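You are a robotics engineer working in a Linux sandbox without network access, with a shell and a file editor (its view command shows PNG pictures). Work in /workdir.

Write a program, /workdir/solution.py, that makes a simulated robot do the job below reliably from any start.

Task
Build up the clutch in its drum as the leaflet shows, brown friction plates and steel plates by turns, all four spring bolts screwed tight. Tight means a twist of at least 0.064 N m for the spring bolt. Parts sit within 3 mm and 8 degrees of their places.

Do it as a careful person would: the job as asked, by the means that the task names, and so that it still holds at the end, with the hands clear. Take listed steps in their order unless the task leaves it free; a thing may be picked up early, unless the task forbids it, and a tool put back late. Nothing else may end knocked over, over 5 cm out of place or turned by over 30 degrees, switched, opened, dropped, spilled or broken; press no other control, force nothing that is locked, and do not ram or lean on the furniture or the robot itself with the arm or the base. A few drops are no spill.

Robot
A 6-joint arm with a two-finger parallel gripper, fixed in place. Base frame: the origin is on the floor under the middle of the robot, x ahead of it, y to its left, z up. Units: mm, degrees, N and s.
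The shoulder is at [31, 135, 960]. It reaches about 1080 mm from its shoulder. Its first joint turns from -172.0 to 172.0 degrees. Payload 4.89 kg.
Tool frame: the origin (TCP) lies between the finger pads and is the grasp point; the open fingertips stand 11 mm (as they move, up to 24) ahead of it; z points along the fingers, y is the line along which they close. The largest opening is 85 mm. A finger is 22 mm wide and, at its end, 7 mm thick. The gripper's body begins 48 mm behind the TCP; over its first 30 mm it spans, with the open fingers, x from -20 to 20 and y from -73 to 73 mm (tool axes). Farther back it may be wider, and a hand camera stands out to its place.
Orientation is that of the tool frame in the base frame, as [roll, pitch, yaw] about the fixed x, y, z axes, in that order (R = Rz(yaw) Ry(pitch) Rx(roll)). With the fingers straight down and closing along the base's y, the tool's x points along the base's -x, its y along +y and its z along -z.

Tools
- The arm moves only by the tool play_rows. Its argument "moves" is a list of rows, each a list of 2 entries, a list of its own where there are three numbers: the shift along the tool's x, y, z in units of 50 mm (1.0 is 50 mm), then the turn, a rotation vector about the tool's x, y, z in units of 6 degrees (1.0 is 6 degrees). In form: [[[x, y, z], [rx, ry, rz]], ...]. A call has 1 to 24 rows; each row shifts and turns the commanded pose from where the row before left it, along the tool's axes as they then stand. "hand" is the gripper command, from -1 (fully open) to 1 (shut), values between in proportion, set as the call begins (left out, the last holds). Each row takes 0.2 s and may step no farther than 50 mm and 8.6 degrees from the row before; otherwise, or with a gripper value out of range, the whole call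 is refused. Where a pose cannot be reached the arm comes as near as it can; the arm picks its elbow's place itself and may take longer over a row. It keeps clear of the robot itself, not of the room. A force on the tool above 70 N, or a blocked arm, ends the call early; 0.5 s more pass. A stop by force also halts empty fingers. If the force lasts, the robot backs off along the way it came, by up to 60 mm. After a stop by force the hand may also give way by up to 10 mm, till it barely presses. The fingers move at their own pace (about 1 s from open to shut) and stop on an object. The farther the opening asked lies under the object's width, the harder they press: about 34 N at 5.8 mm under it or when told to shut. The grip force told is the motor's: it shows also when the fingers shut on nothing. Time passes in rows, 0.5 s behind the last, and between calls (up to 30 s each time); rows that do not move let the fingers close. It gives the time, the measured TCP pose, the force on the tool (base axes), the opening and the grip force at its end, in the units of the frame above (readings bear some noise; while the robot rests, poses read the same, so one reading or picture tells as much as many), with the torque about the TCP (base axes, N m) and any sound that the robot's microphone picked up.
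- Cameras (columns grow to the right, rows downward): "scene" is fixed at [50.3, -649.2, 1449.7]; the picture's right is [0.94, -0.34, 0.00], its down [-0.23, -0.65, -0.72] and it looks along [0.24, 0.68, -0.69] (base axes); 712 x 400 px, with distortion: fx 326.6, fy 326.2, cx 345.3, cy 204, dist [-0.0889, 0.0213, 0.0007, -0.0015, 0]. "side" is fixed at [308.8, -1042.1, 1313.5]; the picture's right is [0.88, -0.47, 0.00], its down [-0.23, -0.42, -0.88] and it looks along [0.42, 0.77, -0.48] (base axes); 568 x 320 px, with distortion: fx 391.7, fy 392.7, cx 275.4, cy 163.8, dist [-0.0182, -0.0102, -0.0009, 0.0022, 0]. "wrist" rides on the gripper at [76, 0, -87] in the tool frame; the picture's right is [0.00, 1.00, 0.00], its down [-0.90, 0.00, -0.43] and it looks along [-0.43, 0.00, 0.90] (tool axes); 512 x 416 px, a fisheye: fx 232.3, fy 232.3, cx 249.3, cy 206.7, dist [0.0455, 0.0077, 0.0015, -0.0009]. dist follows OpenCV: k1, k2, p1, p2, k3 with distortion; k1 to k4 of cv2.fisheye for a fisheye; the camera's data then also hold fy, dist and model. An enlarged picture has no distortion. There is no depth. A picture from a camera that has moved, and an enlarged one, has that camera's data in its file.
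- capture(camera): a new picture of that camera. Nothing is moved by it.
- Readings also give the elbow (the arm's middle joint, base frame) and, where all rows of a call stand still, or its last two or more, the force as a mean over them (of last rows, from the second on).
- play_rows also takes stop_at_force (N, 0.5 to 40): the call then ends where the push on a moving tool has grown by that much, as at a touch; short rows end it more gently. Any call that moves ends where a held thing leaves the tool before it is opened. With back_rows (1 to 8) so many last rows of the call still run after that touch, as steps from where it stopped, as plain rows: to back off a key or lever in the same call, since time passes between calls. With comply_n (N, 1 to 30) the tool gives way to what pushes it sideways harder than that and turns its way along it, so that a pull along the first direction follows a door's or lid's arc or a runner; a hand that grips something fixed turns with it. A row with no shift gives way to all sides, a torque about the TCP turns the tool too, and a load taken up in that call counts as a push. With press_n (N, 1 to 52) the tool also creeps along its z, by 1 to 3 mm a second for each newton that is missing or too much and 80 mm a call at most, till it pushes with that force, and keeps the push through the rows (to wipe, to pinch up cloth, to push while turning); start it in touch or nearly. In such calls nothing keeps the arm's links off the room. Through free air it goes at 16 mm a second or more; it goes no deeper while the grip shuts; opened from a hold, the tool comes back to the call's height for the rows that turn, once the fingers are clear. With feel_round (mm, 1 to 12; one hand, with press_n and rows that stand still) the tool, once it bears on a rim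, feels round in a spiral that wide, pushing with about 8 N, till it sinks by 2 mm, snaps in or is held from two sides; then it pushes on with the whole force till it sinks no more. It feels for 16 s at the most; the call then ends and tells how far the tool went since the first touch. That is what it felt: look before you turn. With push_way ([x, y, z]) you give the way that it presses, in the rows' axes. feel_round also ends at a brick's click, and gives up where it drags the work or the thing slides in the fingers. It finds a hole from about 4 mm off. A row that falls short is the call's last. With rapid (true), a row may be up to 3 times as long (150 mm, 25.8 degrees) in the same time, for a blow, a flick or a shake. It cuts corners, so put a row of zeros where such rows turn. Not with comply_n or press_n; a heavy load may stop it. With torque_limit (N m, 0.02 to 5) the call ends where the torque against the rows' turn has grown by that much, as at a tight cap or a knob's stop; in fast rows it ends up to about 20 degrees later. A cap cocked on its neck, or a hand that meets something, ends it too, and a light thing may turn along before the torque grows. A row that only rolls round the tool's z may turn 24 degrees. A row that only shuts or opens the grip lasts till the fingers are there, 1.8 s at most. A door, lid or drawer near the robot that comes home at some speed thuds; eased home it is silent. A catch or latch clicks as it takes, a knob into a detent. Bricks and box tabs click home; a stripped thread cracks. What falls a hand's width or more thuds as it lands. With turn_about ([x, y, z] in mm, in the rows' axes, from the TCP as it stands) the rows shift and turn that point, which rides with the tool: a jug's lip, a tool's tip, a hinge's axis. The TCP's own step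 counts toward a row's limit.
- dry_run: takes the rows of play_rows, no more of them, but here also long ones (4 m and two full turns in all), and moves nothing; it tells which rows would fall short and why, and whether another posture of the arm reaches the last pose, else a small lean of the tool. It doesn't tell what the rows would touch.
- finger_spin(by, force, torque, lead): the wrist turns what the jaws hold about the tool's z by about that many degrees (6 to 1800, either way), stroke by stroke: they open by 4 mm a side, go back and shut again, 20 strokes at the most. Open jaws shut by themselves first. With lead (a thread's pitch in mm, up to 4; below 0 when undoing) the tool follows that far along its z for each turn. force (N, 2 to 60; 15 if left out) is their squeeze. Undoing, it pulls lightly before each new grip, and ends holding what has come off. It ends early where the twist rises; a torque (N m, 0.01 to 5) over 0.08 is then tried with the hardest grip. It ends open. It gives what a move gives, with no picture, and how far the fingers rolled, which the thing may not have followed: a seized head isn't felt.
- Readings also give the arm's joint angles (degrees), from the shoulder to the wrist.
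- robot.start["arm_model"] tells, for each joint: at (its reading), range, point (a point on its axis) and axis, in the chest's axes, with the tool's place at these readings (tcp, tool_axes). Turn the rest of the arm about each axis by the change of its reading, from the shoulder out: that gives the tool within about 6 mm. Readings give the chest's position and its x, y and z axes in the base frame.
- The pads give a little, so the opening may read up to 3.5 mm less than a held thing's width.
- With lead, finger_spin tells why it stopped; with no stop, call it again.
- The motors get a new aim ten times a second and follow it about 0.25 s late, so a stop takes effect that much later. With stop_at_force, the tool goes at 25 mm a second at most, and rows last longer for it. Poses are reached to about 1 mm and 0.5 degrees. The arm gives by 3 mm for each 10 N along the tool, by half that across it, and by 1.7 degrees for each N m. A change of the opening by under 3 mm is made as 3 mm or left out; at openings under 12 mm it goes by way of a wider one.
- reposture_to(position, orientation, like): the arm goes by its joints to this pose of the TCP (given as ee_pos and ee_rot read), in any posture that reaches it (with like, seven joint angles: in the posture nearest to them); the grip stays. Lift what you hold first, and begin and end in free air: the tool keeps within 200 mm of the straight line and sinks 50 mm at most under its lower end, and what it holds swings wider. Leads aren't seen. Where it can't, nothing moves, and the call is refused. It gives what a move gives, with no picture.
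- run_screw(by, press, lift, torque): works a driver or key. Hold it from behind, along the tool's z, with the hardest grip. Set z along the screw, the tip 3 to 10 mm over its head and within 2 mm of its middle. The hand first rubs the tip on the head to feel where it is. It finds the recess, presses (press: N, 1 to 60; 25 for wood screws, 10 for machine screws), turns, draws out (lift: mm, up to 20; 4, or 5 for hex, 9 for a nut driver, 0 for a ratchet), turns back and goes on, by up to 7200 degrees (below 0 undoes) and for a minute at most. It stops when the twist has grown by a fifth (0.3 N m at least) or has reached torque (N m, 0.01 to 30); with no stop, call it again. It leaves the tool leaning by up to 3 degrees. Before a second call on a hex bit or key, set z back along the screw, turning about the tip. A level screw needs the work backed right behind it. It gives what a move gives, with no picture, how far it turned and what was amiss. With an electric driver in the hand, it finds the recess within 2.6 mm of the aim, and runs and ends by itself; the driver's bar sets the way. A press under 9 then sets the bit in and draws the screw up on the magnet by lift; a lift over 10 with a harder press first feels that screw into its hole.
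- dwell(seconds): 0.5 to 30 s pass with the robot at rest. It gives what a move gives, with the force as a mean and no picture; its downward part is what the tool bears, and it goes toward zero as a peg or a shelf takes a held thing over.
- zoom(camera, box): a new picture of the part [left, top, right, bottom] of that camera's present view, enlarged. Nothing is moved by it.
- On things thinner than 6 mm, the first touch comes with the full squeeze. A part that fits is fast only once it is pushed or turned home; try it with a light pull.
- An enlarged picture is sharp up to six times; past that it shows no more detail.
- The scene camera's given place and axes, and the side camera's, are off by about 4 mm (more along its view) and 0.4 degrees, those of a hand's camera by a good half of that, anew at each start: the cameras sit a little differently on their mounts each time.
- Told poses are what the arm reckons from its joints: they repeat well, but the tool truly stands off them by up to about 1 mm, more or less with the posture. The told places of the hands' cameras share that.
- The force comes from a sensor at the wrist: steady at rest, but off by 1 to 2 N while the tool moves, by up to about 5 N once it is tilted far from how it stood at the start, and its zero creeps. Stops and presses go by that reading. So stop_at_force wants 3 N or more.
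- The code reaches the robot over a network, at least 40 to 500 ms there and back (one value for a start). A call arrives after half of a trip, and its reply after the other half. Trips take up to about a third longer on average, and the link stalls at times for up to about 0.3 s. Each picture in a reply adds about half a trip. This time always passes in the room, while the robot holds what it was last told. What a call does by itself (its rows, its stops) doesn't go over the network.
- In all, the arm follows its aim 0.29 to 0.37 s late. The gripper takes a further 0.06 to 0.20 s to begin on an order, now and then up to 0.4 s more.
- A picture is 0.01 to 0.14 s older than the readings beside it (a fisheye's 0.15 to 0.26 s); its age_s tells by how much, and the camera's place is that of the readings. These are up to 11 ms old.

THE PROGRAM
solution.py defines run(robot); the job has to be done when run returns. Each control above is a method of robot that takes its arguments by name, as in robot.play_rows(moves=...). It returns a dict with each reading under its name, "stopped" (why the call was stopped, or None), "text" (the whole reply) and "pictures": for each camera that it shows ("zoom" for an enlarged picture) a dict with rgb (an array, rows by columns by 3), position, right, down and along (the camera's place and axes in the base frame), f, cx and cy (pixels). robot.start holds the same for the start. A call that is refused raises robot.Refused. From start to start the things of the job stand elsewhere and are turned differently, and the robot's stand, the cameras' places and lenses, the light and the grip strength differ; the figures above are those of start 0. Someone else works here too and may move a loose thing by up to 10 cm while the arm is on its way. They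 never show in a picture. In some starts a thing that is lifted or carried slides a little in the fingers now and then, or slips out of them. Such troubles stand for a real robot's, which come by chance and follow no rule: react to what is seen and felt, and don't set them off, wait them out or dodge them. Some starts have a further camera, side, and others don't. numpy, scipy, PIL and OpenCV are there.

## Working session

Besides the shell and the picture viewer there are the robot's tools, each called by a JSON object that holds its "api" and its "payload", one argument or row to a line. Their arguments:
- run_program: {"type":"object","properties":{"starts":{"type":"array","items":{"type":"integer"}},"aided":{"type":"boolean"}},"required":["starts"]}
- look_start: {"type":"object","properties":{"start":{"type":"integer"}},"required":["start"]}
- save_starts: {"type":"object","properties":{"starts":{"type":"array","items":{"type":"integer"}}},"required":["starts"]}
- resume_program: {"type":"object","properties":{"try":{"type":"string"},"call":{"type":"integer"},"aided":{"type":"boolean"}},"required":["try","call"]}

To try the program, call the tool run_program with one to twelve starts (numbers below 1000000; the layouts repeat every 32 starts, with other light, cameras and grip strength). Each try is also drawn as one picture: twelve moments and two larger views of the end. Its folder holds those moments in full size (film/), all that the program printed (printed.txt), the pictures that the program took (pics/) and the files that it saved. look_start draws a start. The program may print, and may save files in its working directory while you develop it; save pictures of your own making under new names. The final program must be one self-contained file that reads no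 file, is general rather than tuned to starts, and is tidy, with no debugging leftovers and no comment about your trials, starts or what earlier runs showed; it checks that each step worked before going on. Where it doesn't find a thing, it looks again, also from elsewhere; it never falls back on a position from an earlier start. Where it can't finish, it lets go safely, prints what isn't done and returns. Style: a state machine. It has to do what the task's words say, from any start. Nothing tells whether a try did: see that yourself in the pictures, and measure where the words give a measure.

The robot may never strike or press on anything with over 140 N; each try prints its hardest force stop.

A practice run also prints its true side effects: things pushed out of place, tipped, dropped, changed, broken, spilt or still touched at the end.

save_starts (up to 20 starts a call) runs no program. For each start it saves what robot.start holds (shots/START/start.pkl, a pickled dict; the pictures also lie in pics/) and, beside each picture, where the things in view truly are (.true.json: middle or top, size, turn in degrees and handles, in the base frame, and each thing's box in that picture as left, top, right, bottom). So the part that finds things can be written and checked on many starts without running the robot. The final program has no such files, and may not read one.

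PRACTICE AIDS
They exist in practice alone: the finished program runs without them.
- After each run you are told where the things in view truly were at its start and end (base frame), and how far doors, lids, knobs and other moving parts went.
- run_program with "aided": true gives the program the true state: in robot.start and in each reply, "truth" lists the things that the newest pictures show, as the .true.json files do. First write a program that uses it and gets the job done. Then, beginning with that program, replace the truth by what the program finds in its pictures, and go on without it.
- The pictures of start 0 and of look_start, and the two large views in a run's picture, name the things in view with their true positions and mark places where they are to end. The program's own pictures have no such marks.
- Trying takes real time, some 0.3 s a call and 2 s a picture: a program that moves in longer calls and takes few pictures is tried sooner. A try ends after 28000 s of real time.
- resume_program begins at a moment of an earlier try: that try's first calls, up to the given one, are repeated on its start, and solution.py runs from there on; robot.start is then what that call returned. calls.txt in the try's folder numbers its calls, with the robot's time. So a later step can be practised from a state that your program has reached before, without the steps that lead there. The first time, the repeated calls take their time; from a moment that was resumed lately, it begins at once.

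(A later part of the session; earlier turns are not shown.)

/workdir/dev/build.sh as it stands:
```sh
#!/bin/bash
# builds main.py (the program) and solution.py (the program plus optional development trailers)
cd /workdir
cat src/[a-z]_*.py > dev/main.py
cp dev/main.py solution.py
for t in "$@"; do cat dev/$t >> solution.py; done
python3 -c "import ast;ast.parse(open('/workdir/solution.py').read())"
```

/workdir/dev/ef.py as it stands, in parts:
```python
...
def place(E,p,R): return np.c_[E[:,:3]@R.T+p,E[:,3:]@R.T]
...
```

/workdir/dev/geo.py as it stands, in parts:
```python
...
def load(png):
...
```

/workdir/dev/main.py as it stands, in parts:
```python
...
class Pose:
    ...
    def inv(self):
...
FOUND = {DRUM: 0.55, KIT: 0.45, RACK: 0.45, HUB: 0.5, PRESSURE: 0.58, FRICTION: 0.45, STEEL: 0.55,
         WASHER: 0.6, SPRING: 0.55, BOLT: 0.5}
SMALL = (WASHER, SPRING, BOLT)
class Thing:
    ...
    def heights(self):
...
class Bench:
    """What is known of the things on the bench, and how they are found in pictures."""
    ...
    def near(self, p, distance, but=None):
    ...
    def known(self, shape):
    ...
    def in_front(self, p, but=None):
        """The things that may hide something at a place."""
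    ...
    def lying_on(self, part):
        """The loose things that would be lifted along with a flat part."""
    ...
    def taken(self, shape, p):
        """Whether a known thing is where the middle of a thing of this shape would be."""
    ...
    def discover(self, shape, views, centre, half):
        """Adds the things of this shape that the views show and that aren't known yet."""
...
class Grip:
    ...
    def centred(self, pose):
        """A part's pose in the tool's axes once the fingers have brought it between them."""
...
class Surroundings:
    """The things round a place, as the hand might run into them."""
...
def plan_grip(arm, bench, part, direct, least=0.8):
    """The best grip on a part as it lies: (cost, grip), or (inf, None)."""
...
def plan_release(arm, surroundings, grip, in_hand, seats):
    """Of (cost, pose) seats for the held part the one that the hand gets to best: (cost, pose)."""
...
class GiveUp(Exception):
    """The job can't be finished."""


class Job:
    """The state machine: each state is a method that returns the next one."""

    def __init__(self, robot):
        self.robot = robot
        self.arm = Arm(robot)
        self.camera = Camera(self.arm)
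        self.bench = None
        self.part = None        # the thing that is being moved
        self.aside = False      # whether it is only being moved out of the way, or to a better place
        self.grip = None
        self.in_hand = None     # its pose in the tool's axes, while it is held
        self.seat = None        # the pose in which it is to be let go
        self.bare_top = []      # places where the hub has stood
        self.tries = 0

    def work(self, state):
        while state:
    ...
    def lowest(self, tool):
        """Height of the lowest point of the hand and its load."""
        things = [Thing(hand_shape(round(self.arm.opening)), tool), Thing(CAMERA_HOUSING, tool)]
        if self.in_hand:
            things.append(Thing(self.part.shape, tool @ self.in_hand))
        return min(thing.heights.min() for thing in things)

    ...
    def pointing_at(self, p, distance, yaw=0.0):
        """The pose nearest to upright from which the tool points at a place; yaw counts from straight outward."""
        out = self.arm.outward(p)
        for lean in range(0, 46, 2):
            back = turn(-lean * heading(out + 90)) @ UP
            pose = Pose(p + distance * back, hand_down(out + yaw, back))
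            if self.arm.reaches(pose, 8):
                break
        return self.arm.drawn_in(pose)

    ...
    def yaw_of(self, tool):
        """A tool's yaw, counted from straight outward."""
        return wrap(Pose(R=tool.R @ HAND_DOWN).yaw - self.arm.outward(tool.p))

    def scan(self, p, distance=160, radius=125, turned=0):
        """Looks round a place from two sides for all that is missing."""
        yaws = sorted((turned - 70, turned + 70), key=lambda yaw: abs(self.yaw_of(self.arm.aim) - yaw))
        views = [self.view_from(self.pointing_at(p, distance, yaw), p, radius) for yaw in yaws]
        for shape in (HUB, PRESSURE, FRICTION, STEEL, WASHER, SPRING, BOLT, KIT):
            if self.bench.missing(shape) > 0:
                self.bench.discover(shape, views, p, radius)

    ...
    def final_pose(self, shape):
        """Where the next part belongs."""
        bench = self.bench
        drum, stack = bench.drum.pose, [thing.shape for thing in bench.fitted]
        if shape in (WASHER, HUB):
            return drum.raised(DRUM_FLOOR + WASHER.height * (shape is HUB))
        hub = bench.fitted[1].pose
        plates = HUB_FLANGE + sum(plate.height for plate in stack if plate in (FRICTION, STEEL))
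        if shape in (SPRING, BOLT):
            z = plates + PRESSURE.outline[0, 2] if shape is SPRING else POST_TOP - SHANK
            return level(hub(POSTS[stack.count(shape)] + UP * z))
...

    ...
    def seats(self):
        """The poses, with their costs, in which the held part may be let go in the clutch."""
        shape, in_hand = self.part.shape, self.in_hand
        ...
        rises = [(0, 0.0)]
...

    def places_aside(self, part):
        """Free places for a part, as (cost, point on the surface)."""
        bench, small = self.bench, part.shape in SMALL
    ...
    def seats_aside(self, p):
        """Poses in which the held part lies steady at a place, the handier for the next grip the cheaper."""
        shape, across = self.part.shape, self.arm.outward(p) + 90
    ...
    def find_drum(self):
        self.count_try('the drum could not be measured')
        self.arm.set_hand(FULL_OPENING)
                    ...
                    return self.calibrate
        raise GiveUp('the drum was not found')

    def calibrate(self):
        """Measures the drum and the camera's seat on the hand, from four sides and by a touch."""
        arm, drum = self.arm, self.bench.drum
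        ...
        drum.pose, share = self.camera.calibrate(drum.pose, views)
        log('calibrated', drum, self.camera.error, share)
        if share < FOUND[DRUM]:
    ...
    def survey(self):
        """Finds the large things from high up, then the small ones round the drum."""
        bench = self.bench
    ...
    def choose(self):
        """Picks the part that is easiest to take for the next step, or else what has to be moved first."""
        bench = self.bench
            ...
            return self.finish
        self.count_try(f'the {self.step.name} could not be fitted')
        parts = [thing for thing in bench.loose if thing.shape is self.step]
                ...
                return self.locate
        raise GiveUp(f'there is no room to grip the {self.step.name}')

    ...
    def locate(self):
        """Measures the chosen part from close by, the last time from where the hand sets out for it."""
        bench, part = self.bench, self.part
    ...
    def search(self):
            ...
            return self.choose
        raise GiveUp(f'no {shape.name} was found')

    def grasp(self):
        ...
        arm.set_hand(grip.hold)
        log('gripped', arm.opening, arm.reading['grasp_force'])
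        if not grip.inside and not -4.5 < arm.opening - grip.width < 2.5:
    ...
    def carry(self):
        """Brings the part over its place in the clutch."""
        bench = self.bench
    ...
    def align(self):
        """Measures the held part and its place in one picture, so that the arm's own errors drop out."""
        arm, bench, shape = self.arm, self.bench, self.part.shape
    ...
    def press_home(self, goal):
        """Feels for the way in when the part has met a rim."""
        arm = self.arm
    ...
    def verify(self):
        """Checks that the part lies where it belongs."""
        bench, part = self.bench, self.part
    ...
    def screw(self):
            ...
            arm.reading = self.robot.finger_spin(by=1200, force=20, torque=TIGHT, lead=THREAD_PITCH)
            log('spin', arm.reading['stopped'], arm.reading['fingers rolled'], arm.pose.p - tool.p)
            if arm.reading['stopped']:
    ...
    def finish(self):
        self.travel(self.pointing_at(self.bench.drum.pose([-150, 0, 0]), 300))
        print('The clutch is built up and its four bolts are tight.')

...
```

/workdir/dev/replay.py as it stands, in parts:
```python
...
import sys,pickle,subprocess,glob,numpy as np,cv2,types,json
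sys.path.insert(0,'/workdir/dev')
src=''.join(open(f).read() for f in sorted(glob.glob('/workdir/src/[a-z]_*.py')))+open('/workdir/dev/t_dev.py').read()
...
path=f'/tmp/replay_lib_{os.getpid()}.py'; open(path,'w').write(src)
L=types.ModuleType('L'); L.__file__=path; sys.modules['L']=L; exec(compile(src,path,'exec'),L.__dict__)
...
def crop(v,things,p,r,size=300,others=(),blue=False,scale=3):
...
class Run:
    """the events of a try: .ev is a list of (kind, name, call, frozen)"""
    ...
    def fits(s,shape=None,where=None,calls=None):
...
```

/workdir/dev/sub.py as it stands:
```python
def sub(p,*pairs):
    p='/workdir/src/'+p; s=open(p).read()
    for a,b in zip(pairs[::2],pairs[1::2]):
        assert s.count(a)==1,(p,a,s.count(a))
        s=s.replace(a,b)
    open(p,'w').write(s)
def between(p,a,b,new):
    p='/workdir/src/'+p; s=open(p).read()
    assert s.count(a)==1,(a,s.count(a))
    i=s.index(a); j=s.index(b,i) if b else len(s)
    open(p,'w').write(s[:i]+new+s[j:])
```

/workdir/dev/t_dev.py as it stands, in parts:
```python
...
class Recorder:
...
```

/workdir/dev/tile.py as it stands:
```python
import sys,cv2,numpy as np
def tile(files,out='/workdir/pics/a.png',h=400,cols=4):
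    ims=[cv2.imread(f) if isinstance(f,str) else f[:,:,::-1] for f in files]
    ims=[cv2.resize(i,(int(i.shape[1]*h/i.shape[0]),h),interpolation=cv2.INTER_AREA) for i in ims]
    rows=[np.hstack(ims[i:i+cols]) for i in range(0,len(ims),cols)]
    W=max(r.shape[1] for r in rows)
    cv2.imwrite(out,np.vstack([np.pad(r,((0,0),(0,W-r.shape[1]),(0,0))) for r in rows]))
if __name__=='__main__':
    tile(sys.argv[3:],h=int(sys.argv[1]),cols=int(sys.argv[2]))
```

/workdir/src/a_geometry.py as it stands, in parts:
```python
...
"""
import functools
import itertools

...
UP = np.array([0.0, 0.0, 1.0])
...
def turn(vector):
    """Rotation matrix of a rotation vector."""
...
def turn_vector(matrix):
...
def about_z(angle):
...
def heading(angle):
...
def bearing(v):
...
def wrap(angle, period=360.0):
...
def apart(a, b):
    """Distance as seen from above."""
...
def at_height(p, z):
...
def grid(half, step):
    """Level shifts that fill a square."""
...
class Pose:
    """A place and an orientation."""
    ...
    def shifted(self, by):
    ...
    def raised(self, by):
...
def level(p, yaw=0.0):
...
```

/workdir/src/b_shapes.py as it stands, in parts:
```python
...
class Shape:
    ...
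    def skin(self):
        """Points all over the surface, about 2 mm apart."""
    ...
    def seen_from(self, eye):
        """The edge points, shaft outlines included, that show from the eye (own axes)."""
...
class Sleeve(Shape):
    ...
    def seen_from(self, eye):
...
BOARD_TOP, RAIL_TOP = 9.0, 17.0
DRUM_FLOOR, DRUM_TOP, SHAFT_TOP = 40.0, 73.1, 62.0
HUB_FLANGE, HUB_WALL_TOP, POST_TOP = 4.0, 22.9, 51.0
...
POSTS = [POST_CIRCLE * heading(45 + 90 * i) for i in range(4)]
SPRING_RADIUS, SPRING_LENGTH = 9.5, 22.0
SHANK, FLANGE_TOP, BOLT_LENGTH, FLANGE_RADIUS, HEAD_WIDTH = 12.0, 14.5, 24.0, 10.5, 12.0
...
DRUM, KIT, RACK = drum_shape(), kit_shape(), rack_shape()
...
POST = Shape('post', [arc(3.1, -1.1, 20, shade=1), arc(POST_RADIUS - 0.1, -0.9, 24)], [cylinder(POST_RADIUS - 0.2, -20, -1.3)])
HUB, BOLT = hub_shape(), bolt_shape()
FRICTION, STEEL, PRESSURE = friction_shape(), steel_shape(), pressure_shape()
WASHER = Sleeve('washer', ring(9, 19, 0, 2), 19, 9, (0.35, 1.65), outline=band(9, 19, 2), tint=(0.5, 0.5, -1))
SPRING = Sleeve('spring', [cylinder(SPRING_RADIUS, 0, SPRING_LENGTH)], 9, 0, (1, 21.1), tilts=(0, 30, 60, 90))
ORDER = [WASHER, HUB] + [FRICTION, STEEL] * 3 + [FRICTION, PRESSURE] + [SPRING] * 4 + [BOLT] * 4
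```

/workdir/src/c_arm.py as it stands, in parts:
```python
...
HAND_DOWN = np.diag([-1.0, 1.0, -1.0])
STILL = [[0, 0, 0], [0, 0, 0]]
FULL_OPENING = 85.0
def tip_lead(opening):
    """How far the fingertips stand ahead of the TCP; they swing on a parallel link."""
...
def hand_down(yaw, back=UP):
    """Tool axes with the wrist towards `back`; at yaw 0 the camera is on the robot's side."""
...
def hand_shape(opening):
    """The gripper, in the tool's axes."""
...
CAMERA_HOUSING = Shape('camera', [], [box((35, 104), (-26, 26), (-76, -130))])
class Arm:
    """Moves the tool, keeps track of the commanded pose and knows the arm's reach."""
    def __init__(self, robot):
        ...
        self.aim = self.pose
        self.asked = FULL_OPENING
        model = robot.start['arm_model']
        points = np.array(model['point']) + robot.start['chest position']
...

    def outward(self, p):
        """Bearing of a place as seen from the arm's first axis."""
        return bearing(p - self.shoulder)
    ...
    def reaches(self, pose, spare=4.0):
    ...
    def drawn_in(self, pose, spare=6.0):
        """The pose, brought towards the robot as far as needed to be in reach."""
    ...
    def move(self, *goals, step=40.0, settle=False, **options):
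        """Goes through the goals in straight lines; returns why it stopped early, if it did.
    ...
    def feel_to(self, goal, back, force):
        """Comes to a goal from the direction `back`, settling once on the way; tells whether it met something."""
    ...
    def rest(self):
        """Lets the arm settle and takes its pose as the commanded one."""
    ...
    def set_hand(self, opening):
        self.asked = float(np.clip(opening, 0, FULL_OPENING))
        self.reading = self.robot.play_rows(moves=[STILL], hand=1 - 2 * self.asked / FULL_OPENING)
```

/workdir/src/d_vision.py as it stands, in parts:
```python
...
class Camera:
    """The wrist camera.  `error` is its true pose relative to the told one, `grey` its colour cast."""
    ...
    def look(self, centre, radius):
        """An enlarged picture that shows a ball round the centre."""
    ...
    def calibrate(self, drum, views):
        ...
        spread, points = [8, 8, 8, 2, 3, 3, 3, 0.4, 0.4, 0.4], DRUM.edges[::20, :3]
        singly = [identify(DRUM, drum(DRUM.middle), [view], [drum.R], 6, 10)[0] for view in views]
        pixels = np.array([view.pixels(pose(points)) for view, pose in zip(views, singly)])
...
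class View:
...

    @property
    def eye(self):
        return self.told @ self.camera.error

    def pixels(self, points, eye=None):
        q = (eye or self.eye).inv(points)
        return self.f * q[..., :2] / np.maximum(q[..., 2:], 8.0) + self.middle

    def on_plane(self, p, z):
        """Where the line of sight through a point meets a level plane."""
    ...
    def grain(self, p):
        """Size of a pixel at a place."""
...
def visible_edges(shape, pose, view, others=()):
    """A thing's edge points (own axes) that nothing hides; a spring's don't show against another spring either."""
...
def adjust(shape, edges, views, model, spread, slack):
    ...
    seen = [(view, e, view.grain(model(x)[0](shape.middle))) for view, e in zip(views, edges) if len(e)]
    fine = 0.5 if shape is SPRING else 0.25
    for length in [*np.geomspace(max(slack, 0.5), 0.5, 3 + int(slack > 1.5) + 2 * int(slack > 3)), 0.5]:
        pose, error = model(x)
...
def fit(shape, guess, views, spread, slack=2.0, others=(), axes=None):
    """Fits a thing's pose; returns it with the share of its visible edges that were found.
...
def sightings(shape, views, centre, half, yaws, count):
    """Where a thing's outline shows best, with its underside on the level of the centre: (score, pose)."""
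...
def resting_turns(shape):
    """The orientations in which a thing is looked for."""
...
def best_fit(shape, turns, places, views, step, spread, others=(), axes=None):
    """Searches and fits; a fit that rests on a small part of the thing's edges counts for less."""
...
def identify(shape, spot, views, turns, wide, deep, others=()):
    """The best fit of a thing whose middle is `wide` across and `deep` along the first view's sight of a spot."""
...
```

```bash
cd /workdir; cp -r src /tmp/src_before; cat > /tmp/ed.py <<'EOF'
import sys; sys.path.insert(0,'/workdir/dev')
from sub import *
sub('d_vision.py', "    fine = 0.5 if shape is SPRING else 0.25\n", "    fine = 0.5 if isinstance(shape, Sleeve) else 0.25\n")
sub('c_arm.py', """        self.asked = FULL_OPENING
""", "", """        self.asked = float(np.clip(opening, 0, FULL_OPENING))
        self.reading = self.robot.play_rows(moves=[STILL], hand=1 - 2 * self.asked / FULL_OPENING)
""", """        self.reading = self.robot.play_rows(moves=[STILL], hand=float(np.clip(1 - 2 * opening / FULL_OPENING, -1, 1)))
""", """    def outward(self, p):
""", """    @property
    def lost_load(self):
        return 'left the tool' in (self.reading['stopped'] or '')

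    def pinches(self, width):
        return self.reading['grasp_force'] > 5 and -4.5 < self.opening - width < 2.5

    def outward(self, p):
""")
EOF
python3 /tmp/ed.py
cat > src/g_job.py <<'EOF'

# ------------------------------------------------------------------ the job

TIGHT = 0.11
THREAD_PITCH = 1.0
SCREWED_DOWN = 1.3      # how far over its place a tight bolt may be seen
BOLT_REST = 5.8         # how far over its place a bolt stands before it is turned
TRIES = 12


def log(*items):
    pass


class GiveUp(Exception):
    """The job can't be finished."""


class Job:
    """The state machine: each state is a method that returns the next one."""

    def __init__(self, robot):
        self.robot = robot
        self.arm = Arm(robot)
        self.camera = Camera(self.arm)
        self.bench = None
        self.part = None        # the thing that is being moved
        self.aside = False      # whether it is only being moved out of the way, or to a better place
        self.grip = None
        self.in_hand = None     # its pose in the tool's axes, while it is held
        self.seat = None        # the pose in which it is to be let go
        self.wanted = None      # the shape that is being looked for
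        self.clues = {}         # for each shape the places where one went missing
        self.shifted = []       # things that have been put aside
        self.bare_top = []      # places where the hub has stood
        self.tries = 0

    def work(self, state):
        try:
            while state:
                state = state()
        except (GiveUp, self.robot.Refused) as reason:
            self.give_up(reason)

    def count_try(self, failure):
        self.tries += 1
        if self.tries > TRIES:
            raise GiveUp(failure)

    def give_up(self, reason):
        log('GiveUp:', reason)
        left = ORDER[len(self.bench.fitted):] if self.bench else ORDER
        print(f'Not finished: {reason}. Still to be fitted: {", ".join(shape.name for shape in left) or "nothing"}.')
        with contextlib.suppress(GiveUp, self.robot.Refused):
            if self.in_hand:
                self.put_aside()
            self.arm.move(self.arm.drawn_in(self.arm.aim.raised(80)))
            self.arm.set_hand(FULL_OPENING)

    # -- moving and looking

    def lowest(self, tool):
        """Height of the lowest point of the hand and its load."""
        things = [Thing(hand_shape(round(self.arm.opening)), tool), Thing(CAMERA_HOUSING, tool)]
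        if self.in_hand:
            things.append(Thing(self.part.shape, tool @ self.in_hand))
        return min(thing.heights.min() for thing in things)

    def travel(self, goal):
        """Goes to a pose over everything that stands on the way; tells whether the load came along."""
        arm = self.arm
        for margin in (12, 70):
            ends = (arm.aim, goal)
            if self.bench:
                passed = [thing for p in np.linspace(arm.aim.p, goal.p, 12) for thing in self.bench.near(p, 110)]
                clear = margin + max([self.bench.top + 40] + [thing.heights.max() for thing in passed])
                ends = [arm.drawn_in(pose.raised(max(0.0, clear - self.lowest(pose)))) for pose in ends]
            if not arm.move(*ends, goal, settle=True):
                return True
            if arm.lost_load and self.in_hand:
                return False
            arm.rest()
        raise GiveUp('the way is blocked')

    def pointing_at(self, p, distance, yaw=0.0):
        """The pose nearest to upright from which the tool points at a place; yaw counts from straight outward."""
        out = self.arm.outward(p)
        for lean in range(0, 46, 2):
            back = turn(-lean * heading(out + 90)) @ UP
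            pose = Pose(p + distance * back, hand_down(out + yaw, back))
            if self.arm.reaches(pose, 8):
                break
        return self.arm.drawn_in(pose)

    def view_from(self, pose, centre, radius):
        if self.bench:
            highest = max([self.bench.top] + [thing.heights.max() for thing in self.bench.near(pose.p, 110)])
            pose = self.arm.drawn_in(pose.raised(max(0.0, highest + 10 - self.lowest(pose))))
        self.travel(pose)
        return self.camera.look(centre, radius)

    def yaw_of(self, tool):
        """A tool's yaw, counted from straight outward."""
        return wrap(Pose(R=tool.R @ HAND_DOWN).yaw - self.arm.outward(tool.p))

    def look_into_drum(self, z, radius, distance=75):
        """Two views of the clutch, the first from the side on which the camera is."""
        centre = at_height(self.bench.drum.pose.p, max(z, self.bench.top + DRUM_TOP))
        yaw = float(np.clip(self.yaw_of(self.arm.aim), -100, 100))
        self.arm.set_hand(60)
        return [self.view_from(self.pointing_at(centre, distance, way), centre, radius) for way in (yaw, yaw - np.copysign(100, yaw))]

    def scan(self, p, distance=160, radius=125, turned=0):
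        """Looks round a place from two sides for all that is missing."""
        yaws = sorted((turned - 70, turned + 70), key=lambda yaw: abs(self.yaw_of(self.arm.aim) - yaw))
        views = [self.view_from(self.pointing_at(p, distance, yaw), p, radius) for yaw in yaws]
        for shape in (HUB, PRESSURE, FRICTION, STEEL, WASHER, SPRING, BOLT, KIT):
            if self.bench.missing(shape) > 0:
                self.bench.discover(shape, views, p, radius)

    def lose_sight_of(self, *places):
        """Notes where the part may be, so that it is looked for there first."""
        self.wanted = self.part.shape
        self.clues[self.wanted] = list(places) + self.clues.get(self.wanted, [])[:2]
        return self.search

    # -- the clutch so far

    @property
    def step(self):
        return ORDER[len(self.bench.fitted)]

    @property
    def clutch(self):
        return [self.bench.drum] + self.bench.fitted

    def final_pose(self, shape):
        """Where the next part belongs."""
        bench = self.bench
        drum, stack = bench.drum.pose, [thing.shape for thing in bench.fitted]
        if shape in (WASHER, HUB):
            return drum.raised(DRUM_FLOOR + WASHER.height * (shape is HUB))
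        hub = bench.fitted[1].pose
        plates = HUB_FLANGE + sum(plate.height for plate in stack if plate in (FRICTION, STEEL))
        if shape in (SPRING, BOLT):
            z = plates + PRESSURE.outline[0, 2] if shape is SPRING else POST_TOP - SHANK
            return level(hub(POSTS[stack.count(shape)] + UP * z))
        return level(at_height(drum.p if shape is FRICTION else hub.p, hub.p[2] + plates), drum.yaw if shape is FRICTION else hub.yaw)

    def accept(self, pose, views):
        """Counts the part as fitted.  The hub has play on its shaft, so its turn is measured anew."""
        bench = self.bench
        self.part.pose, self.tries = pose, 0
        bench.fitted.append(self.part)
        if len(bench.fitted) > 2:
            hub = bench.fitted[1]
            seen, share = fit(HUB, hub.pose, views, [0.2, 0.2, 0.05, 0.05, 0.05, 3], 2.0, [t for t in self.clutch if t is not hub])
            log('hub', seen.yaw, share)
            if share > 0.45:
                hub.pose = level(hub.pose.p, seen.yaw)
        return self.choose

    def seats(self):
        """The poses, with their costs, in which the held part may be let go in the clutch."""
        shape = self.part.shape
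        final = self.final_pose(shape)
        tips = (final @ self.in_hand.inv)(hand_shape(round(self.grip.width - 3.5)).corners)[:, 2].min()
        rises = [(0, 0.0)]
        if self.grip.inside:
            rises = [(0, self.bench.fitted[1].pose.p[2] + HUB_WALL_TOP + 0.6 - tips)]
        elif shape is WASHER:
            rises = [(0, max(0.0, final.p[2] + 0.8 - tips))]
        elif shape is PRESSURE:
            rises = [(0, 0.0), (25, 18.0)]
        elif shape is SPRING:
            rises = [(0, 0.5), (3, 8.0), (6, 15.0)]
        elif shape is BOLT:
            rises = [(0, BOLT_REST + 1.7)]
        step = shape.period if shape in (HUB, FRICTION, STEEL, PRESSURE) else 10
        return [(cost, level(final.p + UP * rise, final.yaw + yaw)) for cost, rise in rises for yaw in range(0, 360, step)]

    def places_aside(self, part):
        """Free places for a part, as (cost, point on the surface)."""
        bench, small = self.bench, part.shape in SMALL
        places = [p + [x, y, 0] for p in self.bare_top for x, y in ((0, 0), (20, 0), (0, 20), (0, -20))[:4 if small else 1]]
        for rack in bench.known(RACK):
            if part.shape is WASHER:
                spots = itertools.product((-52, 52), (-100, 0, 100), (RAIL_TOP,))
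            else:
                spots = [(0, y, BOARD_TOP) for y in (-100, 0, 100)] if small else itertools.product((-80, 80), (-75, 75), (RAIL_TOP,))
            places += [rack.pose(spot) for spot in spots]
        reach = np.hypot(*part.shape.corners[:, :2].T).max() + (25 if small else 3)
        others = np.vstack([thing.pose(thing.shape.skin[::5]) for thing in bench.things if thing is not part and thing.shape is not RACK])
        return [(apart(p, part.middle) / 150 + max(0.0, apart(p, self.arm.shoulder) - 800) / 10, p) for p in places
                if np.hypot(*(others - p)[:, :2].T).min() > reach and apart(p, part.middle) > (10 if small else 110)]

    def seats_aside(self, p):
        """Poses in which the held part lies steady at a place, the handier for the next grip the cheaper."""
        shape, across = self.part.shape, self.arm.outward(p) + 90
        closing = bearing(self.in_hand.R[1]) - 90
        seats = []
        for cost, tilt in {SPRING: ((0, 0), (0, 180), (12, 90)), BOLT: ((0, 58), (15, 114), (30, 0))}.get(shape, ((0, 0),)):
            for way, spin in itertools.product(range(0, 360, 30), (0, 180) if tilt % 180 else (0,)):
                R = about_z(across + way) @ turn([0, tilt, 0]) @ about_z(spin - closing)
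                if shape is SPRING and abs(self.in_hand.R[1, 2]) > 0.7:
                    R = R @ about_z(closing - bearing(self.in_hand.R[2]))
                origin = at_height(p - R @ shape.middle, p[2] - (shape.corners @ R[2]).min())
                seats.append((cost + abs(wrap(way, 180)) / 8 * (tilt % 180 > 0), Pose(origin, R)))
        return seats

    # -- states: getting to know the bench

    def find_drum(self):
        self.count_try('the drum could not be measured')
        self.arm.set_hand(FULL_OPENING)
        for distance, way in itertools.product((780, 600), (-12, -42, 18, -72, 48, 78)):
            centre = self.arm.shoulder + distance * heading(way) - UP * 210
            view = self.view_from(self.pointing_at(centre, 320), centre, 270)
            found = [sighting for rise in range(-80, 81, 20)
                     for sighting in sightings(DRUM, [view], view.on_plane(centre, centre[2] + rise), 230, range(0, 90, 3), 1)]
            for _, base in sorted(found, key=lambda sighting: -sighting[0])[:2]:
                pose, share = identify(DRUM, base(DRUM.middle), [view], [base.R], 12, 40)
                log('drum', way, pose, share)
                if share > FOUND[DRUM]:
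                    out = self.arm.outward(pose.p)
                    self.bench = Bench(Thing(DRUM, level(pose.p, out + wrap(pose.yaw - out, 90))))
                    return self.calibrate
        raise GiveUp('the drum was not found')

    def calibrate(self):
        """Measures the drum and the camera's seat on the hand, from four sides and by a touch."""
        arm, drum = self.arm, self.bench.drum
        centre = drum.pose(UP * DRUM_TOP)
        views = [self.view_from(self.pointing_at(centre, 90, yaw), drum.middle + UP * 15, 85) for yaw in (-110, -35, 40, 115)]
        drum.pose, share = self.camera.calibrate(drum.pose, views)
        log('calibrated', drum, self.camera.error, share)
        if share < FOUND[DRUM]:
            self.camera.error = Pose()
            return self.find_drum

        arm.set_hand(45)
        touch = Pose(drum.pose(UP * (DRUM_FLOOR + tip_lead(arm.opening))), hand_down(drum.pose.yaw))
        arm.move(self.pointing_at(touch.p, 70), touch.raised(14))
        felt = arm.move(touch.raised(-14), step=2, stop_at_force=4)
        rise = arm.pose.p[2] - touch.p[2]
        arm.move(self.pointing_at(centre, 90))
        if not felt or abs(rise) > 9:
            return self.find_drum
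        self.camera.error = self.camera.error.shifted(self.camera.mount.R.T @ UP * -rise)
        self.bench, self.tries = Bench(Thing(DRUM, drum.pose.raised(rise))), 0
        log('touch', rise, self.bench.drum, self.camera.error, self.camera.grey)
        arm.set_hand(FULL_OPENING)
        return self.survey

    def survey(self):
        """Finds the large things from high up, then the small ones round the drum."""
        bench = self.bench
        frame = bench.drum.pose.raised(RAIL_TOP)
        stations = [frame([-70, y, 0]) for y in (440, 230, 0, -230, -440)]
        views = [self.view_from(self.pointing_at(p, 300), p, 215) for p in stations]
        for shape in (HUB, PRESSURE, FRICTION, STEEL, RACK):
            bench.discover(shape, views, frame([-70, 0, 0]), 520)
        for x, y in ((-165, -70), (-20, -130), (-150, -190), (-130, 70), (-20, 130)):
            if any(bench.missing(shape) for shape in SMALL + (KIT,)):
                self.scan(frame([x, y, 0]))
        log('survey', {shape.name: bench.missing(shape) for shape in FOUND if shape is not DRUM and bench.missing(shape)})
        self.wanted = next((shape for shape in ORDER if bench.missing(shape)), None)
        return self.search if self.wanted else self.choose

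    def search(self):
        """Looks for a part: where it went missing, near its like, and all over the bench once it is needed."""
        bench, shape = self.bench, self.wanted
        frame = bench.drum.pose.raised(RAIL_TOP)
        missing = bench.missing(shape)
        needed = shape is self.step and missing == ORDER[len(bench.fitted):].count(shape)
        kin = [thing.middle for thing in bench.loose + bench.fixed if thing.shape in ((KIT,) if shape in SMALL else (PRESSURE, shape))]
        clues = [at_height(p, frame.p[2]) for p in self.clues.get(shape) or kin[:1] or [frame([-165, 0, 0])]]
        distance, radius, pitch = (160, 125, 130) if shape in SMALL else (200, 165, 170)
        stations = [frame([x, y, 0]) for x in np.arange(-250, 101, pitch * 0.85) for y in np.arange(-600, 601, pitch)]
        stations.sort(key=lambda p: apart(p, clues[0]))
        self.arm.set_hand(FULL_OPENING)
        for turned in (0, 60) if needed else (0,):
            for p in clues + stations[:None if needed else 5]:
                if p is clues[0] and apart(p, frame.p) < 150:
                    self.search_clutch(shape)
                if bench.missing(shape) == missing:
                    self.scan(p, distance, radius, turned)
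                if bench.missing(shape) < missing:
                    return self.choose
        if needed:
            raise GiveUp(f'no {shape.name} was found')
        return self.choose

    def search_clutch(self, shape):
        """Looks for a part that has fallen into the drum or onto the clutch."""
        floor = max([DRUM_FLOOR + self.bench.top] + [t.pose.p[2] + 4 for t in self.bench.fitted if t.shape not in SMALL])
        views = self.look_into_drum(floor, 90, 100)
        spot = at_height(self.bench.drum.pose.p, floor + 17) + shape.middle
        pose, share = identify(shape, spot, views, resting_turns(shape), 60 if shape in SMALL else 30, 20, self.clutch)
        log('on clutch', Thing(shape, pose), share)
        if share > FOUND[shape] + 0.1 and not any(t.shape is shape and np.linalg.norm(t.middle - pose(shape.middle)) < 8 for t in self.bench.things):
            self.bench.loose.append(Thing(shape, pose))

    # -- states: fetching a part

    def choose(self):
        """Picks the part that is easiest to take for the next step, or else what has to be moved first."""
        bench = self.bench
        if len(bench.fitted) == len(ORDER):
            return self.finish
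        self.count_try(f'the {self.step.name} could not be fitted')
        parts = [thing for thing in bench.loose if thing.shape is self.step]
        free = [part for part in parts if not bench.lying_on(part)]
        blocking = [thing for part in parts for thing in bench.lying_on(part) if not bench.lying_on(thing)]
        if not parts and self.step not in self.clues and self.step in (FRICTION, STEEL):
            blocking = [thing for thing in bench.loose if thing.shape is PRESSURE and thing not in self.shifted]
        neighbours = [thing for part in free for thing in bench.near(part.middle, 45, part) if thing in bench.loose]
        for things, aside, least in ((free, False, 0.8), (blocking, True, 0.8), (free, True, 0.8), (neighbours, True, 0.8),
                                     (parts, False, -1.5), (parts + blocking, True, -1.5)):
            plans = [(*self.plan(thing, aside, least), thing) for thing in things]
            cost, self.grip, self.part = min(plans, key=lambda plan: plan[0], default=(np.inf, None, None))
            if self.grip:
                self.aside = aside
                if not parts:
                    self.clues[self.step] = [self.part.middle]
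                log('choose', self.part, aside, cost)
                return self.locate
        if parts:
            raise GiveUp(f'there is no room to grip the {self.step.name}')
        self.wanted = self.step
        return self.search

    def plan(self, part, aside, least):
        """The best grip on a part, with its cost; a spring may be taken by either end."""
        plans = []
        for part.pose in [part.pose] + [part.pose @ Pose(UP * SPRING_LENGTH, turn([180, 0, 0]))] * (part.shape is SPRING):
            plans.append((*plan_grip(self.arm, self.bench, part, not aside, least), part.pose))
        cost, grip, part.pose = min(plans, key=lambda plan: plan[0])
        return cost, grip

    def locate(self):
        """Measures the chosen part from close by, the last time from where the hand sets out for it."""
        bench, part = self.bench, self.part
        shape, tool = part.shape, part.pose @ self.grip.tool
        self.arm.set_hand(max(self.grip.entry, 60))
        radius = shape.radius + 14
        views = []
        if shape in (SPRING, BOLT):
            yaw = self.yaw_of(tool)
            views.append(self.view_from(self.pointing_at(part.middle, 90, yaw - np.copysign(100, yaw)), part.middle, radius))
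        views.append(self.view_from(self.arm.drawn_in(tool.shifted(-70 * tool.axis)), part.middle, radius))
        others = bench.in_front(part.middle, part)
        spread = [2, 2, 2, 6, 6, 8] if shape in (SPRING, BOLT) else [2, 2, 2, 2, 2, 3]
        pose, share = fit(shape, part.pose, views, spread, 3.0, others)
        log('locate', Thing(shape, pose), pose(shape.middle) - part.middle, share)
        if share < FOUND[shape] + 0.15:
            pose, share = max((pose, share), identify(shape, part.middle, views, resting_turns(shape), 9, 8, others), key=lambda found: found[1])
            log('again', Thing(shape, pose), share)
        if share < FOUND[shape]:
            bench.loose.remove(part)
            return self.lose_sight_of(part.middle)
        part.pose = pose
        _, self.grip = self.plan(part, self.aside, -1.5)
        if not self.grip or (bench.lying_on(part) and self.tries < TRIES / 2):
            return self.choose
        return self.grasp

    def grasp(self):
        arm, part, grip = self.arm, self.part, self.grip
        tool = part.pose @ grip.tool
        log('grasp', 'lean', between(-tool.axis, UP), 'entry', grip.entry, 'cost', grip.cost, 'flush' * grip.flush)
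        arm.set_hand(grip.entry)
        way_in = arm.drawn_in(tool.shifted(-70 * tool.axis))
        if np.linalg.norm(arm.aim.p - way_in.p) > 12 or np.linalg.norm(arm.aim.R - way_in.R) > 0.3:
            self.travel(way_in)
        stopped = (arm.move(way_in, tool.shifted(-36 * tool.axis), settle=True)
                   or arm.feel_to(tool.raised(-2.5 * grip.flush), -18 * tool.axis, 5))
        short = (tool.p - arm.pose.p) @ tool.axis
        log('down', stopped, short, arm.pose.p - tool.p)
        if stopped and short > (3.5 if grip.flush else 2.0):
            arm.move(way_in)
            return self.choose
        if grip.flush:
            arm.move(arm.aim.raised(-1.2 if grip.inside else 0.3))
        arm.set_hand(grip.hold)
        log('gripped', arm.opening, arm.reading['grasp_force'])
        if not grip.inside and not arm.pinches(grip.width):
            arm.set_hand(grip.entry)
            arm.move(way_in)
            return self.choose
        self.in_hand = grip.centred(arm.pose.inv @ part.pose)
        self.bench.loose.remove(part)
        if part.shape is HUB and part.pose.p[2] < self.bench.top + 3:
            self.bare_top.append(at_height(part.pose.p, self.bench.top))
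        arm.move(arm.aim.raised(22), step=8)
        return self.dropped if arm.lost_load else self.put_aside if self.aside else self.carry

    def dropped(self):
        """The part has left the hand: just now if the hand felt it go, else anywhere since it was taken."""
        arm, source = self.arm, self.part.middle
        log('dropped', arm.reading['stopped'], arm.pose)
        here = (arm.pose @ self.in_hand)(self.part.shape.middle)
        places = [here] if arm.lost_load or apart(here, source) < 60 else [source, (source + here) / 2, here]
        self.in_hand = None
        arm.rest()
        arm.set_hand(self.grip.release)
        arm.move(arm.drawn_in(arm.aim.raised(40)))
        return self.lose_sight_of(*places)

    def measure_held(self, view, others=()):
        """Measures the part in the hand, where it may have slid; tells whether it is there."""
        shape, slender = self.part.shape, self.part.shape in (SPRING, BOLT)
        guess, axes = view.tool @ self.in_hand, view.tool.R
        spread = [0.7, 0.4, 0.7, 0.5, 2, 6 if shape is BOLT else 0.5] if slender else [2, 1, 2, 2, 3, 3]
        pose, share = fit(shape, guess, [view], spread, 1.5 if slender else 3.0, others, axes)
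        log('held', shape, (pose(shape.middle) - guess(shape.middle)) @ axes, turn_vector(pose.R @ guess.R.T) @ axes, share)
        least = FOUND[shape] - 0.1 * slender
        if share < least + 0.05:
            places = guess(shape.middle) + grid(9, 1.5).reshape(-1, 3) @ axes[:, [0, 2, 1]].T
            turns = [turn(angle * axes[:, 1]) @ guess.R for angle in range(-24, 25, 4)]
            slid, better = best_fit(shape, turns, places, [view], 1.5, spread, others, axes)
            log('slid', (slid(shape.middle) - guess(shape.middle)) @ axes, turn_vector(slid.R @ guess.R.T) @ axes, better)
            if better > max(least, share + 0.12):
                pose, share = slid, better
        if share > least - 0.1 * slender:
            self.in_hand = view.tool.inv @ pose
        return share > least if self.grip.inside else self.arm.pinches(self.grip.width)

    def put_aside(self):
        arm, part = self.arm, self.part
        plans = []
        for cost, p in sorted(self.places_aside(part), key=lambda place: place[0])[:5]:
            extra, seat = plan_release(arm, Surroundings(arm, self.bench, p), self.grip, self.in_hand, self.seats_aside(p))
            plans.append((cost + extra, seat))
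        cost, seat = min(plans, key=lambda plan: plan[0], default=(np.inf, None))
        log('aside', cost, seat)
        tool = (seat or part.pose) @ self.in_hand.inv
        if not self.travel(arm.drawn_in(tool.raised(35))):
            return self.dropped
        if arm.move(tool.raised(14)) or not arm.move(tool.raised(-2.5), step=3, stop_at_force=4):
            arm.rest()
        part.pose = arm.pose @ self.in_hand
        self.let_go()
        self.bench.loose.append(part)
        self.shifted.append(part)
        return self.choose

    def let_go(self):
        arm = self.arm
        arm.set_hand(self.grip.release)
        self.in_hand = None
        arm.move(arm.drawn_in(arm.aim.shifted(-30 * arm.aim.axis)), step=10)

    # -- states: fitting it

    def carry(self):
        """Brings the part over its place in the clutch."""
        surroundings = Surroundings(self.arm, self.bench, self.bench.drum.middle)
        cost, self.seat = plan_release(self.arm, surroundings, self.grip, self.in_hand, self.seats())
        log('carry', cost, self.seat and self.seat.p)
        if not self.seat:
            return self.put_aside
        highest = max(thing.heights.max() for thing in self.clutch)
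        over = Pose(at_height(self.seat.p, highest + (16 if self.part.shape in (SPRING, BOLT) else 10)), self.seat.R)
        return self.align if self.travel(over @ self.in_hand.inv) else self.dropped

    def align(self):
        """Measures the held part and its place in one picture, so that the arm's own errors drop out."""
        arm, bench, shape = self.arm, self.bench, self.part.shape
        before = arm.pose @ self.in_hand
        on_post = shape in (SPRING, BOLT)
        view = self.camera.look(before.p, 34) if on_post else self.camera.look(before.p - UP * 15, 78)
        if not self.measure_held(view, self.clutch):
            return self.dropped
        held = Thing(shape, view.tool @ self.in_hand)
        if np.linalg.norm(held.middle - before(shape.middle)) > 4 or between(held.pose.axis, before.axis) > 6:
            self.count_try(f'the {shape.name} does not stay put in the hand')
            return self.carry
        if on_post:
            guess = level(at_height(self.seat.p, bench.fitted[1].pose.p[2] + POST_TOP))
            pose, share = fit(POST, guess, [view], [1.5, 1.5, 0.1, 0.1, 0.1, 0.1], 2.0, [held])
        else:
            guess = bench.drum.pose
            pose, share = fit(DRUM, guess, [view], [1, 1, 0.3, 0.1, 0.1, 0.2], 1.5, bench.fitted + [held])
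        log('place', pose.p - guess.p, share)
        seat = min((seat for _, seat in self.seats()), key=lambda seat: np.linalg.norm(seat.R - self.seat.R) + abs(seat.p[2] - self.seat.p[2]) / 100)
        self.seat = seat.shifted((pose.p - guess.p) * [1, 1, 0] * (share > 0.4))
        return self.insert

    def insert(self):
        arm, shape = self.arm, self.part.shape
        goal = self.seat @ self.in_hand.inv
        stopped = arm.feel_to(goal.raised(-1.0 * (shape in (HUB, PRESSURE))), UP * (arm.aim.p[2] - goal.p[2] - 6), 8)
        short = arm.pose.p[2] - goal.p[2]
        log('insert', stopped, short, arm.pose.p - goal.p, arm.force)
        if stopped and short > 1.8 and not arm.lost_load:
            self.press_home(goal)
        self.part.pose = arm.pose @ self.in_hand
        self.let_go()
        return self.verify

    def press_home(self, goal):
        """Feels for the way in when the part has met a rim."""
        arm = self.arm
        way = (arm.aim.R.T @ -UP).tolist()
        arm.reading = self.robot.play_rows(moves=[STILL] * 2, press_n=8, feel_round=2.5, push_way=way)
        arm.rest()
        log('felt', arm.pose.p - goal.p, arm.force)
        if arm.pose.p[2] - goal.p[2] > 1.0:
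            arm.move(Pose(at_height(arm.aim.p, goal.p[2]), arm.aim.R), step=2, stop_at_force=12)
        log('felt on', arm.pose.p - goal.p, arm.force)

    def is_seated(self, pose, final):
        """Whether a part that is seen at a pose lies as it should."""
        shape = self.part.shape
        across, over, tilt = {WASHER: (2.5, 0.65, 5), SPRING: (2.6, 2.5, 8), BOLT: (3.0, 3.0, 12)}.get(shape, (2.8, 1.5, 2))
        if self.tries > TRIES / 3:
            over, tilt = max(over, 2.5), max(tilt, 6)
        off = pose(shape.middle) - final(shape.middle)
        return np.hypot(*off[:2]) < across and -3 < off[2] < over and pose.tilt < tilt

    def verify(self):
        """Checks that the part lies where it belongs."""
        part, shape = self.part, self.part.shape
        final = self.final_pose(shape)
        expected = Pose(final.p + UP * BOLT_REST * (shape is BOLT), self.seat.R)
        views = self.look_into_drum(final.p[2], 52 if shape in (SPRING, BOLT) else 72)
        if shape is BOLT:
            pose, share = identify(BOLT, expected(BOLT.middle), views, resting_turns(BOLT)[:5], 3, 5, self.clutch)
        else:
            pose, share = fit(shape, expected, views, [1.5, 1.5, 2, 2, 2, 3], 2.0, self.clutch)
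        log('verify', shape, pose(shape.middle) - expected(shape.middle), pose.tilt, wrap(pose.yaw - expected.yaw), share)
        if share < FOUND[shape] or not self.is_seated(pose, expected):
            other, better = identify(shape, expected(shape.middle) + UP * 20, views, resting_turns(shape), 12, 22, self.clutch)
            log('verify wide', other(shape.middle) - expected(shape.middle), other.tilt, wrap(other.yaw - expected.yaw), better)
            if better > share + 0.05 and other(shape.middle)[2] > expected(shape.middle)[2] - 3:
                pose, share = other, better
        part.pose = pose
        if share < FOUND[shape] - 0.1:
            return self.lose_sight_of(final.p)
        if self.is_seated(pose, expected):
            return self.screw if shape is BOLT else self.accept(level(final.p, pose.yaw), views)
        if shape in (WASHER, FRICTION, STEEL) and apart(pose.p, final.p) < 8 and pose.tilt < 15:
            return self.settle
        self.bench.loose.append(part)
        return self.choose

    def settle(self):
        """Rubs a ring that has caught on a rim to its place, with the fingertips on its face."""
        arm, part = self.arm, self.part
        self.count_try(f'the {part.shape.name} does not go home')
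        opening, final = 22 if part.shape is WASHER else FULL_OPENING, self.final_pose(part.shape)
        twist = wrap(final.yaw - part.pose.yaw, part.shape.period)
        yaw = self.bench.drum.pose.yaw
        touch = Pose(part.pose.p + UP * (part.shape.height + tip_lead(opening)), hand_down(yaw - twist))
        arm.set_hand(opening)
        self.travel(touch.raised(35))
        arm.feel_to(touch.raised(-3), UP * 12, 4)
        centre = at_height(final.p, arm.pose.p[2] - 1.0)
        log('settle', arm.pose.p - touch.p, arm.force)
        arm.move(*[Pose(centre + 0.08 * i * heading(50 * i), hand_down(yaw + 2 * np.sin(i / 3))) for i in range(22)], Pose(centre, hand_down(yaw)))
        log('settled', arm.pose.p - touch.p, arm.force)
        arm.move(arm.aim.raised(35), step=10)
        return self.verify

    def screw(self):
        """Turns the bolt in by its head until the twist rises."""
        arm, bolt = self.arm, self.part
        post = self.final_pose(BOLT)
        yaw = arm.outward(post.p) + wrap(bolt.pose.yaw + 30 - arm.outward(post.p), 60)
        tool = Pose(at_height(post.p, bolt.pose.p[2] + FLANGE_TOP + 1.8 + tip_lead(HEAD_WIDTH)), hand_down(yaw))
        arm.set_hand(HEAD_WIDTH + 9)
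        self.travel(tool.raised(25))
        stopped = arm.feel_to(tool, UP * 12, 5)
        log('on head', stopped, arm.pose.p - tool.p)
        for _ in range(4):
            arm.reading = self.robot.finger_spin(by=1200, force=20, torque=TIGHT, lead=THREAD_PITCH)
            log('spin', arm.reading['stopped'], arm.reading['fingers rolled'], arm.pose.p - tool.p)
            if arm.reading['stopped']:
                break
        self.tight = 'torque asked for' in (arm.reading['stopped'] or '')
        arm.rest()
        arm.move(arm.aim.raised(25), step=10)
        return self.inspect

    def inspect(self):
        """A bolt is tight when the twist has risen and its flange is down on the post."""
        post = self.final_pose(BOLT)
        views = self.look_into_drum(post(BOLT.middle)[2], 52)
        pose, share = identify(BOLT, post(BOLT.middle) + UP * 3, views, resting_turns(BOLT)[:5], 3, 8, self.clutch)
        log('screwed', pose(BOLT.middle) - post(BOLT.middle), pose.tilt, share)
        seen = share > FOUND[BOLT] - 0.1
        if seen and self.tight and pose(BOLT.middle)[2] - post(BOLT.middle)[2] < SCREWED_DOWN:
            return self.accept(level(post.p, pose.yaw), views)
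        self.count_try('a bolt does not get tight')
        self.part.pose = pose
        return self.screw if seen and apart(pose(BOLT.middle), post.p) < 3 else self.verify

    def finish(self):
        self.travel(self.pointing_at(self.bench.drum.pose([-150, 0, 0]), 300))
        print('The clutch is built up and its four bolts are tight.')


def run(robot):
    job = Job(robot)
    job.work(job.find_drum)
EOF
cat > /tmp/ed.py <<'EOF'
import sys; sys.path.insert(0,'/workdir/dev')
from sub import *
sub('a_geometry.py', "import functools\n", "import contextlib\nimport functools\n")
sub('g_job.py', "        self.tries = 0\n\n    def work", "        self.tight = False      # whether the twist on the last bolt rose\n        self.tries = 0\n\n    def work")
EOF
python3 /tmp/ed.py
cat > dev/t_quick.py <<'EOF'

SCREWED_DOWN = 9
_ga = Recorder.__getattr__
def _short(s, name):
    call = _ga(s, name)
    if name != 'finger_spin': return call
    def spin(**kw):
        r = dict(call(**{**kw, 'by': 100})); r['stopped'] = 'the twist at the wrist rose to the torque asked for'; return r
    return spin
Recorder.__getattr__ = _short
EOF
dev/build.sh t_dev.py t_quick.py; cat > /tmp/w.py <<'EOF'
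import sys; sys.path.insert(0,'/workdir/dev')
from replay import *
for run in ['014_start%d'%i for i in (0,1,12,15,2,4,5,9)]:
    R=Run(run); out=[]
    for f in R.fits(L.WASHER):
        if f.kind=='identify':
            p,s=L.identify(*f.args,**f.kw)
        else: p,s=L.fit(*f.args,**f.kw)
        out.append(f'{f.where[:4]} {p.p.round(1).tolist()} t{p.tilt:.1f} s{s:.2f}'.replace(', ',','))
    print(run,' | '.join(out))
EOF
python3 /tmp/w.py
```

```text
014_start0 disc [610.1,-236.3,758.7] t2.9 s0.57 | loca [609.6,-235.9,758.0] t0.8 s0.98 | loca [609.6,-235.7,758.3] t0.2 s0.99 | meas [820.2,-214.7,825.9] t1.6 s0.99 | veri [819.8,-215.7,780.5] t1.5 s1.00
014_start1 disc [611.0,-235.9,758.1] t2.6 s0.55 | loca [610.7,-235.7,757.3] t0.9 s1.00 | meas [820.9,-214.2,823.7] t1.2 s1.00 | veri [820.7,-214.5,780.3] t1.6 s1.00
014_start12 disc [610.2,-284.7,755.5] t1.5 s0.57 | loca [610.2,-284.8,757.3] t0.5 s1.00 | loca [610.2,-284.8,757.4] t0.6 s1.00 | meas [821.4,-263.5,823.9] t1.5 s1.00 | disc [729.6,-297.1,811.8] t4.0 s0.22 | disc [819.6,-260.2,792.0] t3.4 s0.25 | disc [817.1,-274.4,748.7] t0.0 s0.00 | disc [826.7,-256.6,734.7] t0.0 s0.00 | disc [689.2,-342.0,734.7] t0.0 s0.00 | disc [815.8,-285.6,734.7] t0.0 s0.00 | disc [748.7,-377.8,734.7] t0.0 s0.00 | disc [723.4,-285.4,811.5] t0.8 s0.22 | disc [826.0,-267.8,748.7] t0.0 s0.00 | disc [817.7,-251.9,801.7] t6.5 s0.17 | disc [690.8,-346.6,734.7] t0.0 s0.00 | disc [814.9,-264.9,804.1] t2.5 s0.13 | disc [835.8,-264.1,734.7] t0.0 s0.00 | disc [756.3,-362.4,749.5] t1.1 s0.18 | disc [703.2,-308.1,734.7] t0.0 s0.00 | disc [822.3,-281.5,748.7] t0.0 s0.00 | disc [723.7,-315.5,820.7] t2.0 s0.15 | disc [817.5,-267.3,748.7] t0.0 s0.00 | disc [812.3,-277.0,801.9] t9.1 s0.18 | disc [734.5,-284.9,811.4] t2.4 s0.12 | disc [708.8,-345.0,813.7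] t1.8 s0.16 | disc [822.5,-258.6,748.7] t0.0 s0.00 | disc [828.6,-246.2,734.7] t0.0 s0.00 | disc [812.2,-481.9,755.6] t1.3 s0.27 | disc [651.4,-383.5,738.9] t0.0 s0.00 | disc [824.4,-263.1,802.2] t2.4 s0.15 | disc [809.9,-268.4,748.7] t0.0 s0.00 | disc [826.9,-250.7,803.3] t8.3 s0.19 | disc [794.0,-306.3,734.7] t0.0 s0.00 | disc [800.2,-295.2,734.7] t0.0 s0.00 | disc [804.9,-283.3,748.7] t0.0 s0.00 | disc [821.5,-263.8,788.2] t3.9 s0.53 | loca [820.0,-263.2,780.2] t0.3 s1.00 | loca [820.4,-263.2,780.2] t0.9 s1.00 | loca [820.5,-263.3,780.0] t0.1 s1.00 | loca [820.6,-263.2,780.0] t0.4 s1.00 | loca [820.3,-263.4,779.8] t0.4 s1.00 | loca [820.2,-263.9,779.6] t0.2 s1.00 | loca [820.6,-263.3,779.8] t0.3 s0.98 | loca [820.7,-263.5,779.7] t0.2 s1.00
014_start15 disc [591.0,-259.3,757.9] t5.1 s0.59 | loca [591.1,-259.2,757.1] t1.0 s1.00 | meas [820.8,-214.0,824.9] t1.1 s0.98 | veri [821.5,-214.8,781.4] t3.0 s1.00
014_start2 disc [600.7,-120.3,757.7] t3.3 s0.63 | loca [600.3,-120.3,756.7] t0.7 s1.00 | meas [821.2,-66.0,824.7] t1.3 s1.00 | veri [821.7,-64.1,781.1] t3.4 s0.99
014_start4 disc [546.7,-244.9,757.1] t2.1 s0.65 | loca [546.5,-244.5,756.6] t0.5 s1.00 | meas [710.8,-378.7,823.0] t0.8 s1.00 | veri [709.5,-378.6,780.4] t1.8 s0.99
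014_start5 disc [709.4,-185.6,757.7] t2.4 s0.65 | loca [709.5,-185.4,757.0] t0.7 s1.00 | meas [919.2,-163.8,824.0] t1.5 s1.00 | veri [919.4,-163.9,780.1] t1.6 s0.99
014_start9 disc [561.8,114.5,758.2] t1.8 s0.61 | loca [561.8,114.4,757.3] t0.3 s1.00 | loca [561.8,114.4,757.2] t0.5 s1.00 | meas [772.1,136.4,823.8] t1.7 s1.00 | veri [771.9,136.4,781.3] t3.7 s0.96
```

```bash
cd /workdir; cat > /tmp/w.py <<'EOF'
import sys; sys.path.insert(0,'/workdir/dev')
from replay import *
ims=[]
for run in ['014_start%d'%i for i in (0,1,15)]:
    R=Run(run)
    f=next(R.fits(L.WASHER))
    p,s=L.identify(*f.args,**f.kw)
    print([ (round(v.grain(p.p),2), round(L.fit(L.WASHER,p,[v],[1,1,1,1,1,1],1.0)[1],2), len(L.visible_edges(L.WASHER,p,v,f.args[-1])), len(L.WASHER.seen_from(p.inv(v.eye.p)))) for v in f.views], s, L.fit(L.WASHER,p,f.views,[1,1,1,1,1,1],1.0,f.args[-1])[1], f.args[-1] and [t.shape.name for t in f.args[-1]])
    for v in f.views[:2]:
        ims.append(crop(v,[L.Thing(L.WASHER,p)],p.p,32,250))
tile(ims,3) if 0 else cv2.imwrite('/workdir/pics/a.png',np.vstack([np.hstack(ims[0::2]),np.hstack(ims[1::2])])[...,::-1])
EOF
python3 /tmp/w.py
```

```text
[(np.float64(0.5), 0.47, 68, 68), (np.float64(0.54), 0.69, 68, 68)] 0.5735294117647058 0.5514705882352942 ['hub']
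[(np.float64(0.49), 0.5, 68, 68), (np.float64(0.54), 0.68, 68, 68)] 0.5514705882352942 0.5588235294117647 ['hub']
[(np.float64(0.51), 0.71, 68, 68), (np.float64(0.52), 0.51, 68, 68)] 0.5882352941176471 0.6029411764705882 []
```

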